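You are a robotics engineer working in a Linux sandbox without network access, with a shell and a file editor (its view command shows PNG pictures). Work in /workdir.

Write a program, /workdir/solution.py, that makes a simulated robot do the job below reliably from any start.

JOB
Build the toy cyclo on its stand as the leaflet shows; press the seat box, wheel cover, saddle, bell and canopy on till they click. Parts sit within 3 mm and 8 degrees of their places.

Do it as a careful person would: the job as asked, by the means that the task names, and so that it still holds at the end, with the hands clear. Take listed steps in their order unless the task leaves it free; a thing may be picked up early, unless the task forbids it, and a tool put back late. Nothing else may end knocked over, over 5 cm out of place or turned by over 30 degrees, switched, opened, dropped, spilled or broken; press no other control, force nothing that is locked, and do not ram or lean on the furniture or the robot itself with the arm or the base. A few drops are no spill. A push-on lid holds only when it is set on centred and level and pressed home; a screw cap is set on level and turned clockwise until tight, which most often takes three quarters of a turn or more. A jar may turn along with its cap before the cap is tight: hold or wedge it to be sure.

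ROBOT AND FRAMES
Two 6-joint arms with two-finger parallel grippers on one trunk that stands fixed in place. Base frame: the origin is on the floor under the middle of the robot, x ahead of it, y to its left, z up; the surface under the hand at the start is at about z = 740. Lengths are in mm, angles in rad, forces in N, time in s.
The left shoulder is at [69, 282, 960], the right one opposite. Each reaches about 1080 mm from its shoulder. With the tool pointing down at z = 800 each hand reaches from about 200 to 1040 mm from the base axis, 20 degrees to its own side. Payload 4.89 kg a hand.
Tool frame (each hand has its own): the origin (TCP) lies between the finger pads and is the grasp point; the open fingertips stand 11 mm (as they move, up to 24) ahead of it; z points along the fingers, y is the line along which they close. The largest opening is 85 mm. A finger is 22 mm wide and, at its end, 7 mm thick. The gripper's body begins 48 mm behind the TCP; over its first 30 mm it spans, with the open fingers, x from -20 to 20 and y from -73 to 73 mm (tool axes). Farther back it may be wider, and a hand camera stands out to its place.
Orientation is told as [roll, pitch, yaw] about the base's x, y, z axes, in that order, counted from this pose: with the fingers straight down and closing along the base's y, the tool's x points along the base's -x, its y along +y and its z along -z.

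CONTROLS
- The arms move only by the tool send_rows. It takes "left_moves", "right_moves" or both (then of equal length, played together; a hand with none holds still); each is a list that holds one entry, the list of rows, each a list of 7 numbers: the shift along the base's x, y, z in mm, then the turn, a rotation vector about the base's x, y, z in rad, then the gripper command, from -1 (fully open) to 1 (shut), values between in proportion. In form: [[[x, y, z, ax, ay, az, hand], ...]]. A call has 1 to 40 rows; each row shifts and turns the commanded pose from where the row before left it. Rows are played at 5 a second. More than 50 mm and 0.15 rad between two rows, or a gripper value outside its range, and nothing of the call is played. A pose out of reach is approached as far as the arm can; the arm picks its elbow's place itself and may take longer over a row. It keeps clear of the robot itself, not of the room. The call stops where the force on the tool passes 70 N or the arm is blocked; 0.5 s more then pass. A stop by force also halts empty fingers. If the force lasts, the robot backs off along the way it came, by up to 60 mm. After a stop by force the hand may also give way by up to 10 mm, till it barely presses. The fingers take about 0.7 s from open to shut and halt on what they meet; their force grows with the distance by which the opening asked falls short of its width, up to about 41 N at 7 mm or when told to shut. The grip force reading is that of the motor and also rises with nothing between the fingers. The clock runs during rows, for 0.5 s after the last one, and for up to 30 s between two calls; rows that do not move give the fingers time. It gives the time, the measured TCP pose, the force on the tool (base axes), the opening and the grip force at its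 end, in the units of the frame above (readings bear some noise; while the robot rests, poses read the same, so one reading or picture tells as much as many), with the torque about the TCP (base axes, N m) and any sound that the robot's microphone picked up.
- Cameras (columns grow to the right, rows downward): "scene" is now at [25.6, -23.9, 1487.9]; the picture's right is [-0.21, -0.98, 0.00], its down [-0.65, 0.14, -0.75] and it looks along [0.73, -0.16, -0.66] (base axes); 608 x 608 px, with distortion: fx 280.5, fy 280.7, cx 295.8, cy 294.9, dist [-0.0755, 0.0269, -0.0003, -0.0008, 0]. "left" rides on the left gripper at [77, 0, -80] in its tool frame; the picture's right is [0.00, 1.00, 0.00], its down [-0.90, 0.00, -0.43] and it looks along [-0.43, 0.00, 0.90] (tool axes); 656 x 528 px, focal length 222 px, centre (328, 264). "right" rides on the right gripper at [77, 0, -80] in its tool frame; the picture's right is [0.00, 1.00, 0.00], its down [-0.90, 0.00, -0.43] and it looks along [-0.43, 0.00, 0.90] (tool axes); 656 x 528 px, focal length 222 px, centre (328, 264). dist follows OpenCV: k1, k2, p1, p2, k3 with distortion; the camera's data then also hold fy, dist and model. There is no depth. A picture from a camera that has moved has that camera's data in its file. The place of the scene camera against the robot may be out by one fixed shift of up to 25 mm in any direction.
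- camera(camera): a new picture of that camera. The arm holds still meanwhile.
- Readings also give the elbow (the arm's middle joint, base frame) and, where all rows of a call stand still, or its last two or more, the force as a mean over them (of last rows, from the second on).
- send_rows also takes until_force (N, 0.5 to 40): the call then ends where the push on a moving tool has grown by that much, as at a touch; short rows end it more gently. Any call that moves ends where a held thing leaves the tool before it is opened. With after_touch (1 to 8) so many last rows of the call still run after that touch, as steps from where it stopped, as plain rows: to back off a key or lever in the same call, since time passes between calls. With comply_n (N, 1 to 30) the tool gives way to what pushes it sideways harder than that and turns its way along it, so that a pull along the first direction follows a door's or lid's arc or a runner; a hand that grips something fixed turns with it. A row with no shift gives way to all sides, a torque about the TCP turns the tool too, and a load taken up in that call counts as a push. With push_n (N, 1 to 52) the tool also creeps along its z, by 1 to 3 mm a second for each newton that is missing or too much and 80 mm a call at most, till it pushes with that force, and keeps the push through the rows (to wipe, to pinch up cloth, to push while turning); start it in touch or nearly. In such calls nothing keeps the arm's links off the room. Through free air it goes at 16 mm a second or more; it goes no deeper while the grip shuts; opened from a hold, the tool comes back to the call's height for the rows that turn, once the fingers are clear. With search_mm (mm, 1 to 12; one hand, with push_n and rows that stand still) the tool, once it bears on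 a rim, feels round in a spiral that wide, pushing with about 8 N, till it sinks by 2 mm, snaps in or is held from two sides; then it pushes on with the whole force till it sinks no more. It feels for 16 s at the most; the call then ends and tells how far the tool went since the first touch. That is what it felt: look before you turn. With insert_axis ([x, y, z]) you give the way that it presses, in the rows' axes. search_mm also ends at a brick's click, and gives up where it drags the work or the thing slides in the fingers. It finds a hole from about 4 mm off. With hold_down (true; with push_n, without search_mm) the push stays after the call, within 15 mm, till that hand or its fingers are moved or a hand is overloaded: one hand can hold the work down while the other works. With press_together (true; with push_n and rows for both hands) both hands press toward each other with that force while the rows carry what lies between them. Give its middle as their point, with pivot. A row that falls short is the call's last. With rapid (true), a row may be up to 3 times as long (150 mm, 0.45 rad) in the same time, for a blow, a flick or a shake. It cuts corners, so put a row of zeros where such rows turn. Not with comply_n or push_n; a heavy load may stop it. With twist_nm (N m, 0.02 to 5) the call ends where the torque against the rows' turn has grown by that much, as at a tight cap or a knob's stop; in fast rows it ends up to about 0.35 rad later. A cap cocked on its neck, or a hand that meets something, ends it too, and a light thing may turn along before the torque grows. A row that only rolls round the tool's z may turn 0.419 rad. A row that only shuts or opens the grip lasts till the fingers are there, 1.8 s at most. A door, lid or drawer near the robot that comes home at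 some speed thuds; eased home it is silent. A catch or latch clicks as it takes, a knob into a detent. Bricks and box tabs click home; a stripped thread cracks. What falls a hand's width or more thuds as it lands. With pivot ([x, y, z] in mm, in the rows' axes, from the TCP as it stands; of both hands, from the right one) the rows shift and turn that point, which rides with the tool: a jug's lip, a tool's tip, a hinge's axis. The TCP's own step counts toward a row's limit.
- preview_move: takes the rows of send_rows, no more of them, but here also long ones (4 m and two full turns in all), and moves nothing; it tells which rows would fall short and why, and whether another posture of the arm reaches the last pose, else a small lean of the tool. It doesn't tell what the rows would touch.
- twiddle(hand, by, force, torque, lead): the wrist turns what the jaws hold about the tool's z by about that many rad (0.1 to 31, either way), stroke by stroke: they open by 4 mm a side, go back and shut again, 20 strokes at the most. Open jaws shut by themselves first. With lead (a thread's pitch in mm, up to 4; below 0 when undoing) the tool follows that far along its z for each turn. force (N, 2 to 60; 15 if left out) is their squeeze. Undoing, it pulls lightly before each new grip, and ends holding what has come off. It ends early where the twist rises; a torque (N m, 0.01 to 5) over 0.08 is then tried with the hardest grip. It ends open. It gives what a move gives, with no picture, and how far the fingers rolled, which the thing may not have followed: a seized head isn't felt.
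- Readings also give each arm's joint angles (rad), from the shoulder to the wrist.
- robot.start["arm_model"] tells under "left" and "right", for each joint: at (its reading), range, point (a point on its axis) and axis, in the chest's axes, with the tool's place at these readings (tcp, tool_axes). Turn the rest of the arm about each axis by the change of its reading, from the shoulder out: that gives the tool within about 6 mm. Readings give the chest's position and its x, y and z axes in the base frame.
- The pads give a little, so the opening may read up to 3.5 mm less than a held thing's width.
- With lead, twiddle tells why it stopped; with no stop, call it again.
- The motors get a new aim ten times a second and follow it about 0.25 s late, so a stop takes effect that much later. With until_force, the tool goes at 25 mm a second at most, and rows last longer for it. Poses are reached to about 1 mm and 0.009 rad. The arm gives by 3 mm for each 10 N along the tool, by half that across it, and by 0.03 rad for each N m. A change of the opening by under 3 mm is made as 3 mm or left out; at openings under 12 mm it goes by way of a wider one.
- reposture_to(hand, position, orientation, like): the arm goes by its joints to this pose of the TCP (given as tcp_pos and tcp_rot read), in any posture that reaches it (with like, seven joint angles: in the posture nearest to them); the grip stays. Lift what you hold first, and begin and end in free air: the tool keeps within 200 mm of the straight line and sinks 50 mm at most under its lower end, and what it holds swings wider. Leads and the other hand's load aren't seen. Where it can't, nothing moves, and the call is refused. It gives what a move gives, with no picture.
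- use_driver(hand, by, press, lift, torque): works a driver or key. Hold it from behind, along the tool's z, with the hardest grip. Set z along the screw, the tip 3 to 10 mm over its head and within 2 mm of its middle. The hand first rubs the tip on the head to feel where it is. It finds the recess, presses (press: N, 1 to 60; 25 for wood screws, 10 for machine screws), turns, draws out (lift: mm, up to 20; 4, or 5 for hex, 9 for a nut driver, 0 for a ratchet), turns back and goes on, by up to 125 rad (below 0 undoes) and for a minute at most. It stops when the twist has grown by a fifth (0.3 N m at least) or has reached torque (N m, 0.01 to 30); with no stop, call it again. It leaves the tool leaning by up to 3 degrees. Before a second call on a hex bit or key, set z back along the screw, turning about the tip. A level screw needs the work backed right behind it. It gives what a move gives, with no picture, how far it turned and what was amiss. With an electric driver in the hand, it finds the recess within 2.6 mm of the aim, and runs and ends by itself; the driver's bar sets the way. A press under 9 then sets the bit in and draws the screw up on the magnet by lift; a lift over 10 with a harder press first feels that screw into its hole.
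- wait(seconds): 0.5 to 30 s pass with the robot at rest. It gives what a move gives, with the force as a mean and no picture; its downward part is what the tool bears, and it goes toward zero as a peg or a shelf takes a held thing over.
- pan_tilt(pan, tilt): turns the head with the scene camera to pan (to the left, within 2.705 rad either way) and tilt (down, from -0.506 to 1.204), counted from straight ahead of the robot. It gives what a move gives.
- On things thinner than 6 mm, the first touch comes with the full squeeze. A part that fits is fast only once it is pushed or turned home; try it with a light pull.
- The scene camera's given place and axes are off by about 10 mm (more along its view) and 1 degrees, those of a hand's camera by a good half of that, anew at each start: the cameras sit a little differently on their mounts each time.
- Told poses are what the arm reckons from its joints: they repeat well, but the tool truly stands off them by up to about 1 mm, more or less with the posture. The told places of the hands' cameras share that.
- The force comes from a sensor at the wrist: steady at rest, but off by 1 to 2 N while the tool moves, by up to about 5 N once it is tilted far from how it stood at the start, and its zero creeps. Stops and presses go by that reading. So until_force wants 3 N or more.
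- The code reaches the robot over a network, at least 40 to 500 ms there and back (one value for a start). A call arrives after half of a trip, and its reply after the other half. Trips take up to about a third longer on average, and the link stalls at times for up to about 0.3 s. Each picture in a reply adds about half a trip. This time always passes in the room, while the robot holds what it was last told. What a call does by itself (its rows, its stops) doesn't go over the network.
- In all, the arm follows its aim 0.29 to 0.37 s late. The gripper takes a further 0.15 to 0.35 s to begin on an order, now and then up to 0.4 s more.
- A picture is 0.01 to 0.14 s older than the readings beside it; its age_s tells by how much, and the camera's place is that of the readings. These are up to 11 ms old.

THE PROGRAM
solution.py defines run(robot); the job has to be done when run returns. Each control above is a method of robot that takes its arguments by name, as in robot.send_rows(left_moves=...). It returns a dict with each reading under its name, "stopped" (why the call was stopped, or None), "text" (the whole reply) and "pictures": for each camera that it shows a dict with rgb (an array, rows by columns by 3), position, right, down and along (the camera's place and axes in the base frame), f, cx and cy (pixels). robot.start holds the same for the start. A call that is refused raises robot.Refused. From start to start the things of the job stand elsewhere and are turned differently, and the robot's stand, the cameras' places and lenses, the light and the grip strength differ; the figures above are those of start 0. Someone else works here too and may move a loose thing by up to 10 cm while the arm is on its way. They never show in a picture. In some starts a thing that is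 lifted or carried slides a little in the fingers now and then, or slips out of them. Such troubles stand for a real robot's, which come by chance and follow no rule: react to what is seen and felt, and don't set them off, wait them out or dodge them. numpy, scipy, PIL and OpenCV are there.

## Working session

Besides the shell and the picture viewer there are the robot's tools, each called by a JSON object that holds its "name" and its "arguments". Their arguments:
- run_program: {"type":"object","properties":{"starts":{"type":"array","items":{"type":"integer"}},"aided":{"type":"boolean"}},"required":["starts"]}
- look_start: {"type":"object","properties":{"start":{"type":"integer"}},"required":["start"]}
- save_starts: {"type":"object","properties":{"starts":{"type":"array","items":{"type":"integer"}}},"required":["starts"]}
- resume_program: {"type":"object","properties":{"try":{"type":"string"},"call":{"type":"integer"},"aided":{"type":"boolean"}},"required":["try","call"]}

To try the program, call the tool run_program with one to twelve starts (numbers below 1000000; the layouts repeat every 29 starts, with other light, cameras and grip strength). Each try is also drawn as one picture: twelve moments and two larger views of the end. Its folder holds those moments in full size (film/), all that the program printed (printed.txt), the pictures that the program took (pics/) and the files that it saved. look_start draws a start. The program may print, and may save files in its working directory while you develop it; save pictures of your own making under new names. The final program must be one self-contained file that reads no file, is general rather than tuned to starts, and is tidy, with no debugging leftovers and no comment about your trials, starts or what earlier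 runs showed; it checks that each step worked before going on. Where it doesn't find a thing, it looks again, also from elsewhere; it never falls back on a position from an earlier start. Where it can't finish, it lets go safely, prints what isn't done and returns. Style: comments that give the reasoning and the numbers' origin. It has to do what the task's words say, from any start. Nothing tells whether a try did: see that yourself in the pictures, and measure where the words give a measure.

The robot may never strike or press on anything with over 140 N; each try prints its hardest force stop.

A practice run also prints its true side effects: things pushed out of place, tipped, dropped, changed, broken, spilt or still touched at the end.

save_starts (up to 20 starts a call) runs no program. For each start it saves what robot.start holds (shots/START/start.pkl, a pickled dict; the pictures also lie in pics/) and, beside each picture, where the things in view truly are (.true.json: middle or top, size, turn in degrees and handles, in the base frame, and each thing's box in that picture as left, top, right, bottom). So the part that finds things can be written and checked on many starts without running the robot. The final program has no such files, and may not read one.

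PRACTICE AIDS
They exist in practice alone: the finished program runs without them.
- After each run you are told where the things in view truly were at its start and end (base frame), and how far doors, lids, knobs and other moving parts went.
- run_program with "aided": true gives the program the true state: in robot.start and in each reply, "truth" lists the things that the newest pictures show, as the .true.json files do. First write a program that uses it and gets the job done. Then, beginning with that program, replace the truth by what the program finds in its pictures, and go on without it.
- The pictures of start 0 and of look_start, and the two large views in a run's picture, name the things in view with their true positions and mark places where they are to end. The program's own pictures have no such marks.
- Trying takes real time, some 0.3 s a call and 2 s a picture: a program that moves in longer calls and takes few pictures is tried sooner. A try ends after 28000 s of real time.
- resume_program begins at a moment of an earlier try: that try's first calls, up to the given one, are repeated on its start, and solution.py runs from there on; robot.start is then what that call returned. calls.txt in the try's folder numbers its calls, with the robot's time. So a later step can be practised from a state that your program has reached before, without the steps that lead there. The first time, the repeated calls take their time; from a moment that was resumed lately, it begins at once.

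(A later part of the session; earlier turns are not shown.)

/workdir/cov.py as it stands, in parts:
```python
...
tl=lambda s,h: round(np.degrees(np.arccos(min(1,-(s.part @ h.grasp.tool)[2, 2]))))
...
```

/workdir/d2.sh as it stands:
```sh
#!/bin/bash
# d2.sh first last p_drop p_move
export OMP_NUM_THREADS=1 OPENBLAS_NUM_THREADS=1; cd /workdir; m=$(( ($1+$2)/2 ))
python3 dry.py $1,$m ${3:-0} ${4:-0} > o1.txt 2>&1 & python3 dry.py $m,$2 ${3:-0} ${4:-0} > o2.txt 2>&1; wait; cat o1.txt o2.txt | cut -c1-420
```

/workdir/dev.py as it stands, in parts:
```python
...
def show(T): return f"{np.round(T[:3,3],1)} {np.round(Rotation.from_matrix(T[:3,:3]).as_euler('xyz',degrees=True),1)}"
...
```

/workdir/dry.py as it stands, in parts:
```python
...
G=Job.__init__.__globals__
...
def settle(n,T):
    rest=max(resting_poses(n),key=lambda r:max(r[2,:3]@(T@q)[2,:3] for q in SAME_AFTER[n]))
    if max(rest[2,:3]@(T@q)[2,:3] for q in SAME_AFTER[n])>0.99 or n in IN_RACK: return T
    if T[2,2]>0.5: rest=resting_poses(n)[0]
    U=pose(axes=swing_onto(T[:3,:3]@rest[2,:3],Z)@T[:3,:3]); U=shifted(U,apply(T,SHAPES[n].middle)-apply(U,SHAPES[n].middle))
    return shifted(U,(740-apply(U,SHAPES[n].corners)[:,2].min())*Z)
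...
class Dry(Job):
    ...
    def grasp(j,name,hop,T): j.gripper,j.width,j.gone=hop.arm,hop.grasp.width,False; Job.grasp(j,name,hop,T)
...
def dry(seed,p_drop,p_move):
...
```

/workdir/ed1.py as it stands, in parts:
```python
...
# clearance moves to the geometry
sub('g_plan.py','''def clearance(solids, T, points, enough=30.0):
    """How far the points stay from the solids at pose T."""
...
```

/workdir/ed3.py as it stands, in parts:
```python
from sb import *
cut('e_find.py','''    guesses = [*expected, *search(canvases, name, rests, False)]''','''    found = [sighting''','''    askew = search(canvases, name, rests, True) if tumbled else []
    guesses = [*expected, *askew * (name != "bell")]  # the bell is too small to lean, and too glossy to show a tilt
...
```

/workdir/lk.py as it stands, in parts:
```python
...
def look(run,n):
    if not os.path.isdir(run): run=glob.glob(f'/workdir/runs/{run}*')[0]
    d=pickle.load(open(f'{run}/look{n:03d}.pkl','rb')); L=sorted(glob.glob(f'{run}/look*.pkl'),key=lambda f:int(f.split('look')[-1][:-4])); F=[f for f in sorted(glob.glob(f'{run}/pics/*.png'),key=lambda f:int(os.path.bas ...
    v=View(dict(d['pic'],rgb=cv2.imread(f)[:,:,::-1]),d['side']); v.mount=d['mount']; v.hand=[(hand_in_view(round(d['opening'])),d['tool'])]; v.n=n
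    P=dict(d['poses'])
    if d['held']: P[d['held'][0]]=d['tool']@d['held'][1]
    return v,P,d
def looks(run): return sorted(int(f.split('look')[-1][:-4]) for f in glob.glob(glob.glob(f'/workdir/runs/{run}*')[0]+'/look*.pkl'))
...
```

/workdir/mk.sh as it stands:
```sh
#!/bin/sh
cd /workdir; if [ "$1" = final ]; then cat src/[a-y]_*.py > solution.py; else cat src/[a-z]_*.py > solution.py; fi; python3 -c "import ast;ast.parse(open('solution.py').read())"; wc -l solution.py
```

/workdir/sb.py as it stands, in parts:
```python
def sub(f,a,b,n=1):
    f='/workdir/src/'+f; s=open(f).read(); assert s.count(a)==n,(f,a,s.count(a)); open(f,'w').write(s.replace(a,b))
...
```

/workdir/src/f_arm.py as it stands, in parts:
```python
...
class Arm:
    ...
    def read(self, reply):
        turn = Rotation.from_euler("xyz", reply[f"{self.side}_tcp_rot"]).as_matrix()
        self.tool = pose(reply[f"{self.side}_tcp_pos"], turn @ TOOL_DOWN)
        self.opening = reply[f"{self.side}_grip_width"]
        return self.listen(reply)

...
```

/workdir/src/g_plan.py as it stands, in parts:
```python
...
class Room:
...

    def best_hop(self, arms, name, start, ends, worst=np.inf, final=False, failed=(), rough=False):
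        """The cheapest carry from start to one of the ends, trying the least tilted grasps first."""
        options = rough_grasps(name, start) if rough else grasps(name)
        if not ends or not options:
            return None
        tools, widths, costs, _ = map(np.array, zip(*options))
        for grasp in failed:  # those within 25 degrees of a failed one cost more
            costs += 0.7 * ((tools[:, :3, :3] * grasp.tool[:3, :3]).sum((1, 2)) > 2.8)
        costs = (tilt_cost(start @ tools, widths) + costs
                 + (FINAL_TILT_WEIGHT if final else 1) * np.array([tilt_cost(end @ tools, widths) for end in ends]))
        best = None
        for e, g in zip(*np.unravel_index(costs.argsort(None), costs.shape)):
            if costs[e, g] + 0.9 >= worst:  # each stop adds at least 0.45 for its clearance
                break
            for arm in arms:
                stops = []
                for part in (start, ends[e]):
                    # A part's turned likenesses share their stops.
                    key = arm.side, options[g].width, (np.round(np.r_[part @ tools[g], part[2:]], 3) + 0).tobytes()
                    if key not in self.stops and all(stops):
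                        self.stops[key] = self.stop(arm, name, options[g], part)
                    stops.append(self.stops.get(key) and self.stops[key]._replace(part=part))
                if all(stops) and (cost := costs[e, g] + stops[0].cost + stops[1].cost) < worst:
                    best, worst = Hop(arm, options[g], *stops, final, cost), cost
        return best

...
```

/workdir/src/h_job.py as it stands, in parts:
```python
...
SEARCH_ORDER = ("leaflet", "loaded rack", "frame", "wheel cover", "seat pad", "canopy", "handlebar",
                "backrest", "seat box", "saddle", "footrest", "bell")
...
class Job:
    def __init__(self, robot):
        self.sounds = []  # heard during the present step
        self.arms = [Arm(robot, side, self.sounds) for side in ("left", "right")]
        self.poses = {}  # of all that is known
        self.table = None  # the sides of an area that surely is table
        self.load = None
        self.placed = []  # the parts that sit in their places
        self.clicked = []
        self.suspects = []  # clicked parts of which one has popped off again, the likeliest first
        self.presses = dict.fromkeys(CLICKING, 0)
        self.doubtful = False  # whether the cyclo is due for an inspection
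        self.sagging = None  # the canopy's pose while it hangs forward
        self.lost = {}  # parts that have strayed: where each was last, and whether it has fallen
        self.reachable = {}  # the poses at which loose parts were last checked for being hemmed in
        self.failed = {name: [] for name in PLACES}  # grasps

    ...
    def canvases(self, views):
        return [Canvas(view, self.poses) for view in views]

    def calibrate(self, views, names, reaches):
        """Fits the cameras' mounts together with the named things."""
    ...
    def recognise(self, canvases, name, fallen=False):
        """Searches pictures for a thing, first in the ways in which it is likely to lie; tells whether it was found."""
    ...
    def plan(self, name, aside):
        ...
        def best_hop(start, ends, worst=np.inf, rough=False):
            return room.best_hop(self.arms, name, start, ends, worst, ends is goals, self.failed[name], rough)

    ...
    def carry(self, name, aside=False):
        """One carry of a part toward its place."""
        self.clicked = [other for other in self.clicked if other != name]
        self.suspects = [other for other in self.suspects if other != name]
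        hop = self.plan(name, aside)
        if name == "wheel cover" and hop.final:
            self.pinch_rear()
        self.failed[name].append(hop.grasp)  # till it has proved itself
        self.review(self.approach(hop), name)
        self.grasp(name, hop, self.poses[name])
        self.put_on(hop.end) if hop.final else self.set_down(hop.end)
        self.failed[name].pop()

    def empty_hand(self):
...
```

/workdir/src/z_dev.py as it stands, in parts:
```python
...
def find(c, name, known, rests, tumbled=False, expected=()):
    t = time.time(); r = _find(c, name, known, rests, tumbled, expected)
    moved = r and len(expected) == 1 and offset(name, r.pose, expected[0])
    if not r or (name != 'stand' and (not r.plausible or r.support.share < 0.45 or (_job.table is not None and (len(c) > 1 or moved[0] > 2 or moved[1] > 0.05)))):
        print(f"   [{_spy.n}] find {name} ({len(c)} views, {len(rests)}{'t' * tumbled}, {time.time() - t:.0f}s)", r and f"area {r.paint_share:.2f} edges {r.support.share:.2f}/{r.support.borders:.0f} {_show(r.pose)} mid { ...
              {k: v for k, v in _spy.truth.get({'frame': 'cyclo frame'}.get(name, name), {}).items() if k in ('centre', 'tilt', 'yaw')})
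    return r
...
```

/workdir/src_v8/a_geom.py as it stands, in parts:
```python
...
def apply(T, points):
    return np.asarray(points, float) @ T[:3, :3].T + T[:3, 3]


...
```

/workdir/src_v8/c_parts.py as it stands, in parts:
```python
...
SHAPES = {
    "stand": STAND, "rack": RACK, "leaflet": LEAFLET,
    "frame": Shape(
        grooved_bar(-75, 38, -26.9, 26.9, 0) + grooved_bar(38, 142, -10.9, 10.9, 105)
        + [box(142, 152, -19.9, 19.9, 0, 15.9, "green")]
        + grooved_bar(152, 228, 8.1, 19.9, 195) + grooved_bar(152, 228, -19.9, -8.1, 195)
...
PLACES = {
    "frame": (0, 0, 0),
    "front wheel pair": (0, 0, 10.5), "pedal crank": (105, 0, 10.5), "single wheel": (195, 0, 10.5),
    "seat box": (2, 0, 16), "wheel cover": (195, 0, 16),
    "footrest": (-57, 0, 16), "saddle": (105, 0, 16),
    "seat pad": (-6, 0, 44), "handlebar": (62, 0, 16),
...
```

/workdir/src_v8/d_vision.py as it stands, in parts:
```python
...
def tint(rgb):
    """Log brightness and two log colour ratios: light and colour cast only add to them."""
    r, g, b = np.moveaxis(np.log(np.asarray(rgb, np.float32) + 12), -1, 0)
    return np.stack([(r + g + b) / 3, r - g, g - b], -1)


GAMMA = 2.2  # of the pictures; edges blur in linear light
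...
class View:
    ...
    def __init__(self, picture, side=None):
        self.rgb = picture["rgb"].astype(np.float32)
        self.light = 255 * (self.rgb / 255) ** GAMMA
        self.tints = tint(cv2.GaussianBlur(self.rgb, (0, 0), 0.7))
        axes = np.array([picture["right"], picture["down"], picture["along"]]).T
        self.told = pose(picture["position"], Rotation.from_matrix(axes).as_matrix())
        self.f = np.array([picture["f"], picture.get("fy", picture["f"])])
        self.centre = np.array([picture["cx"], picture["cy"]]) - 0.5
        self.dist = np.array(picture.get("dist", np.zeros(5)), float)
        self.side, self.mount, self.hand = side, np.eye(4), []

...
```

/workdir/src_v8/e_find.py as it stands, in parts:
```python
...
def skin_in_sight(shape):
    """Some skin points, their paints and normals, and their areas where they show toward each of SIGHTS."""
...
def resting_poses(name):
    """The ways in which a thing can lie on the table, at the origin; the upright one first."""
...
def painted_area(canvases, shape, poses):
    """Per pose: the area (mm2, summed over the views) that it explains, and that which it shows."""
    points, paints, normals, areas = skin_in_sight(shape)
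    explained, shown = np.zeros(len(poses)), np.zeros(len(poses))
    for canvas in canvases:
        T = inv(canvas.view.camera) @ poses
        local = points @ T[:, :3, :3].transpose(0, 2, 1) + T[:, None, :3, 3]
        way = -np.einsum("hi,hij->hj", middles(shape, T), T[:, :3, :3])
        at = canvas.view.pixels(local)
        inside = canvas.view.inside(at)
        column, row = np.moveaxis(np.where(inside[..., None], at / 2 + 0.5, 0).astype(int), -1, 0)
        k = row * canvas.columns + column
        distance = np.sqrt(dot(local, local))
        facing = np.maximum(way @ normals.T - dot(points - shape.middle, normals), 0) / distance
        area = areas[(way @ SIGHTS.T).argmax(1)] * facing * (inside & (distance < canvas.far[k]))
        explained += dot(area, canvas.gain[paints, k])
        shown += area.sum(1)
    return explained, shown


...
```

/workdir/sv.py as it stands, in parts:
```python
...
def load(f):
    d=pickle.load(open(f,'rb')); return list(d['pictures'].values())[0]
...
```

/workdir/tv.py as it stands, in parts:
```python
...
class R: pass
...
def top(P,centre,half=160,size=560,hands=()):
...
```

```bash
cd /workdir && cat > t40.py <<'E'
from dry import *
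_plan=Dry.plan
def pl(j,name,aside):
    T=j.poses[name]
    try: h=_plan(j,name,aside)
    except Trouble:
        sys.stdout.write(f'  {name} at {show(T)} NO GRASP\n'); pickle.dump((dict(j.poses,**{name:T}),j.placed,j.table,name),open('stuck.pkl','wb')); raise
    if name==os.environ['P']: sys.stdout.write(f"  {name} {h.arm.side[0]} {show(T)} -> {'F' if h.final else show(h.end.part)} w{h.grasp.width:.0f} t{tl(h.start,h)}/{tl(h.end,h)} c{h.cost:.1f} rough {h.grasp.rough}\n")
    return h
Dry.plan=pl; G['ATTEMPTS']=9
for s in map(int,sys.argv[1].split(',')): dry(s,*map(float,sys.argv[2:4]))
E
export OMP_NUM_THREADS=1 OPENBLAS_NUM_THREADS=1; (P=frame python3 t40.py 83,112 0.12 0.15 > o1.txt 2>&1 &); P=canopy python3 t40.py 79,88,73 0.12 0.15 2>&1 | cut -c1-200; cut -c1-200 o1.txt
```

```text
79 BAD 19s drops 1 {'gave up on the frame': 1}  frame rF1 !left the tool frame rv7 !moved frame rv8 frame rv5
/workdir/src/h_job.py:656: UserWarning: Gimbal lock detected. Setting third angle to zero since it is not possible to uniquely determine all angles.
  hop = self.plan(name, aside)
  canopy l [911. 199. 740.] [  0.   0. -93.] -> F w54 t0/0 c1.3 rough False
  canopy l [843.7  76.  781. ] [174.9  90.    0. ] -> [555.  258.7 777.2] [  0.  65. -90.] w54 t8/18 c4.6 rough False
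  canopy l [831.3   6.7 781. ] [-143.4   90.     0. ] -> [555.   66.3 777.2] [-0. 65. 90.] w54 t0/25 c5.4 rough False
  canopy l [555.   65.5 781. ] [-90.  90.   0.] -> [555.  75. 740.] [ 0.  0. 90.] w54 t45/45 c6.5 rough False
  canopy l [555.  75. 740.] [ 0.  0. 90.] -> F w54 t0/0 c1.3 rough False
88 BAD 14s drops 3 {'gave up on the canopy': 1}  seat p rF1 handle rF2 bell rF2 backre rF1 !moved canopy lF1 !left the tool canopy lv5 canopy lv7
  canopy l [927.  55. 740.] [  0.   0. 166.] -> F w54 t0/0 c2.2 rough False
  canopy at [970.   88.4 740. ] [ 0.  0. 72.] NO GRASP
  canopy at [970.   88.4 740. ] [ 0.  0. 72.] NO GRASP
  canopy at [970.   88.4 740. ] [ 0.  0. 72.] NO GRASP
  canopy at [970.   88.4 740. ] [ 0.  0. 72.] NO GRASP
73 BAD 36s drops 2 {'canopy: no grasp reaches the canopy': 4, 'gave up on the canopy': 1}  footre rF2 saddle rv12 !left the tool saddle rF1 seat p rF1 handle rF2 bell rF2 backre rF1 canopy lF2 !moved 
  frame l [788.5 227.2 740. ] [   0.    0. -167.] -> F w22 t0/0 c1.4 rough False
  frame l [836.4 137.9 768.3] [-90.    2.1 141.6] -> [831.5 262.  764.9] [-68.   0. 180.] w16 t2/22 c5.9 rough False
  frame l [831.5 262.4 768.3] [-90.    2.1 179.6] -> [856.5 262.  764.9] [-68.   0. 180.] w16 t2/22 c5.9 rough False
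  frame l [856.5 262.4 768.3] [-90.    2.1 179.6] -> [856.5 262.  764.9] [-68.   0. 180.] w16 t2/22 c5.9 rough False
83 BAD 4s drops 1 {'gave up on the frame': 1}  frame lF1 !left the tool frame lv6 !moved
  frame l [788.5 227.2 740. ] [   0.    0. -167.] -> F w22 t0/0 c1.4 rough False
  frame l [605.1 200.6 740. ] [ 0.   0.  11.7] -> F w22 t0/0 c1.4 rough False
  frame l [574.5 238.2 768.3] [ 90.    2.1 -10. ] -> [756.5 263.  764.9] [ 68.   0. 180.] w16 t2/22 c5.9 rough False
  frame l [756.5 262.6 768.3] [  90.     2.1 -179.6] -> [756.5 263.  764.9] [ 68.   0. 180.] w16 t2/22 c5.9 rough False
112 BAD 3s drops 1 {'gave up on the frame': 1}  frame lF1 !moved !left the tool frame lv6
```

```bash
cd /workdir && python3 - <<'E'
from sb import *
sub('h_job.py', """        self.failed[name].append(hop.grasp)  # till it has proved itself
""", """        self.tried[name].append(hop.grasp)
""")
sub('h_job.py', """        self.failed[name].pop()
""", "")
sub('h_job.py', "self.failed = {name: [] for name in PLACES}  # grasps", "self.tried = {name: [] for name in PLACES}  # grasps")
sub('h_job.py', "self.failed[name]", "self.tried[name]")
sub('g_plan.py', "failed=()", "tried=()")
sub('g_plan.py', "        for grasp in failed:  # those within 25 degrees of a failed one cost more", "        for grasp in tried:  # lest a carry be repeated in vain, those within 25 degrees of it cost more")
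s=open('/workdir/dry.py').read()
s=s.replace("    if T[2,2]>0.5: rest=resting_poses(n)[0]\n","    if T[2,2]>0.3: rest=resting_poses(n)[0]\n")
open('/workdir/dry.py','w').write(s)
E
cat > t41.py <<'E'
from tv import *
P,placed,table,name=pickle.load(open('stuck.pkl','rb'))
cv2.imwrite('v/a.png',top(P,apply(P[name],SHAPES[name].middle),half=260,size=700)); print(show(P['stand']),show(P['leaflet']))
E
rm -f v/a.png; python3 t41.py
```

```text
[770.  22. 740.] [  0.   0. -90.] [1020.3 -108.   740. ] [  0.   0. 180.]
```

View /workdir/v/a.png

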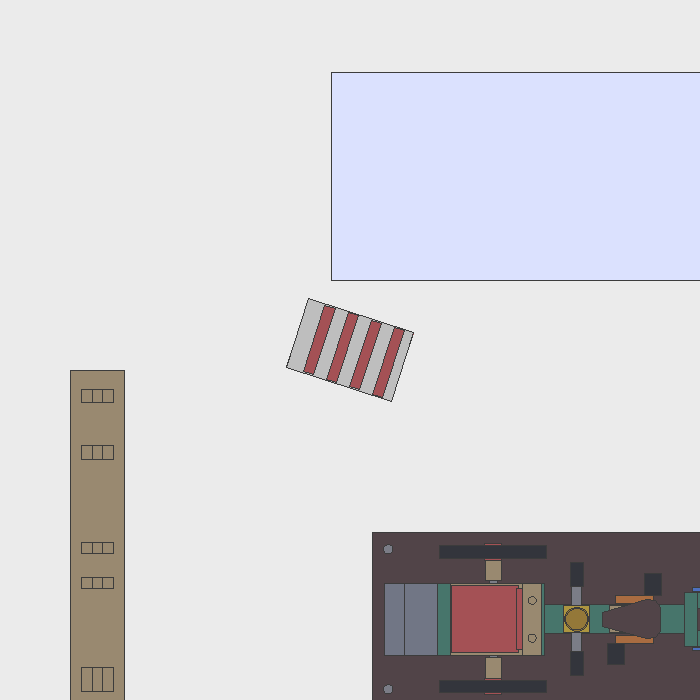

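```bash
cd /workdir && cat > t42.py <<'E'
import resource
rss=lambda: resource.getrusage(resource.RUSAGE_SELF).ru_maxrss//1024
from tv import *
from lk import look,looks
print('import',rss())
r=R(); r.start=pickle.load(open('shots/3/start.pkl','rb')); j=Job(r)
views=[look(sys.argv[1],n)[0] for n in looks(sys.argv[1])[:8]]; print('views',rss())
t=time.time(); c=j.canvases(views); print('canvases',rss(),time.time()-t)
seen=find(c,"stand",{},resting_poses("stand")[:1]); print('stand',rss(),time.time()-t); j.poses['stand']=seen.pose; del c
j.calibrate(views,["stand"],(14,9,5,3)); c=j.canvases(views); print('calib',rss(),time.time()-t)
for n in ('stand',)+SEARCH_ORDER: ok=j.recognise(c,n); print(n,ok,rss(),round(time.time()-t))
for k,v in vars(c[0]).items():
    if hasattr(v,'nbytes'): print(k,v.dtype,v.shape,v.nbytes>>10)
E
export OMP_NUM_THREADS=1 OPENBLAS_NUM_THREADS=1; python3 t42.py 043_start104
```

```text
import 99
views 210
canvases 307 0.6641016006469727
stand 403 2.1467907428741455
calib 403 2.947225570678711
stand True 413 5
leaflet True 415 6
loaded rack True 415 7
frame True 431 8
wheel cover True 440 10
seat pad True 440 11
canopy True 440 12
handlebar True 440 12
backrest True 456 14
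seat box True 461 15
saddle True 654 18
footrest True 654 19
bell True 654 20
eye float64 (3,) 0
rays float64 (86592, 3) 2029
hand_far float64 (86592,) 676
hand_paint int64 (86592,) 676
usable bool (86592,) 84
match float32 (16, 86592) 5412
far float64 (86592,) 676
gain float32 (16, 86592) 5412
```

```bash
cd /workdir && grep -n "\.rgb" src/*.py | cut -c1-160; python3 - <<'E'
from sb import *
sub('d_vision.py', """        self.rgb = picture["rgb"].astype(np.float32)
        self.light = 255 * (self.rgb / 255) ** GAMMA
        self.tints = tint(cv2.GaussianBlur(self.rgb, (0, 0), 0.7))
""", """        self.rgb = picture["rgb"]
        self.light = 255 * (self.rgb.astype(np.float32) / 255) ** GAMMA
        self.tints = tint(cv2.GaussianBlur(self.rgb.astype(np.float32), (0, 0), 0.7))
""")
sub('e_find.py', """    points, paints, normals, areas = skin_in_sight(shape)
    explained, shown =""", """    if len(poses) > 300:  # by portions, to save memory
        return np.hstack([painted_area(canvases, shape, some) for some in np.array_split(poses, len(poses) // 300 + 1)])
    points, paints, normals, areas = skin_in_sight(shape)
    explained, shown =""")
E
export OMP_NUM_THREADS=1 OPENBLAS_NUM_THREADS=1; python3 t42.py 043_start104 | head -20
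```

```text
src/d_vision.py:24:        self.rgb = picture["rgb"].astype(np.float32)
src/d_vision.py:25:        self.light = 255 * (self.rgb / 255) ** GAMMA
src/d_vision.py:26:        self.tints = tint(cv2.GaussianBlur(self.rgb, (0, 0), 0.7))
src/d_vision.py:60:        size = np.array(self.rgb.shape[1::-1])
src/e_find.py:23:        rows, self.columns = view.rgb.shape[0] // 2, view.rgb.shape[1] // 2
import 98
views 189
canvases 287 0.6671133041381836
stand 312 2.043527364730835
calib 312 2.8290014266967773
stand True 314 4
leaflet True 314 6
loaded rack True 320 7
frame True 335 8
wheel cover True 342 10
seat pad True 346 11
canopy True 346 12
handlebar True 346 12
backrest True 351 14
seat box True 357 15
saddle True 362 18
footrest True 367 19
bell True 368 20
eye float64 (3,) 0
rays float64 (86592, 3) 2029
```

```bash
cd /workdir && ./d2.sh 123 163 0.12 0.15 | grep -v "^[0-9]* ok [0-9]*s drops [0-9] *$"; ./mk.sh
```

```text
123 ok 24s drops 5  {'few inspect'} 
127 ok 12s drops 1  {'reach left canopy j2', 'reach left single wheel j2'} 
138 ok 41s drops 5  {'reach left single wheel j2'} 
145 ok 9s drops 3  {'reach left canopy j2', 'reach right saddle j2'} 
152 ok 13s drops 4  {'few inspect'} 
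154 ok 15s drops 1  {'reach right single wheel j2'} 
156 ok 31s drops 5  {'reach left single wheel j2'} 
159 ok 9s drops 1  {'reach right backrest j2'} 
2263 solution.py
```

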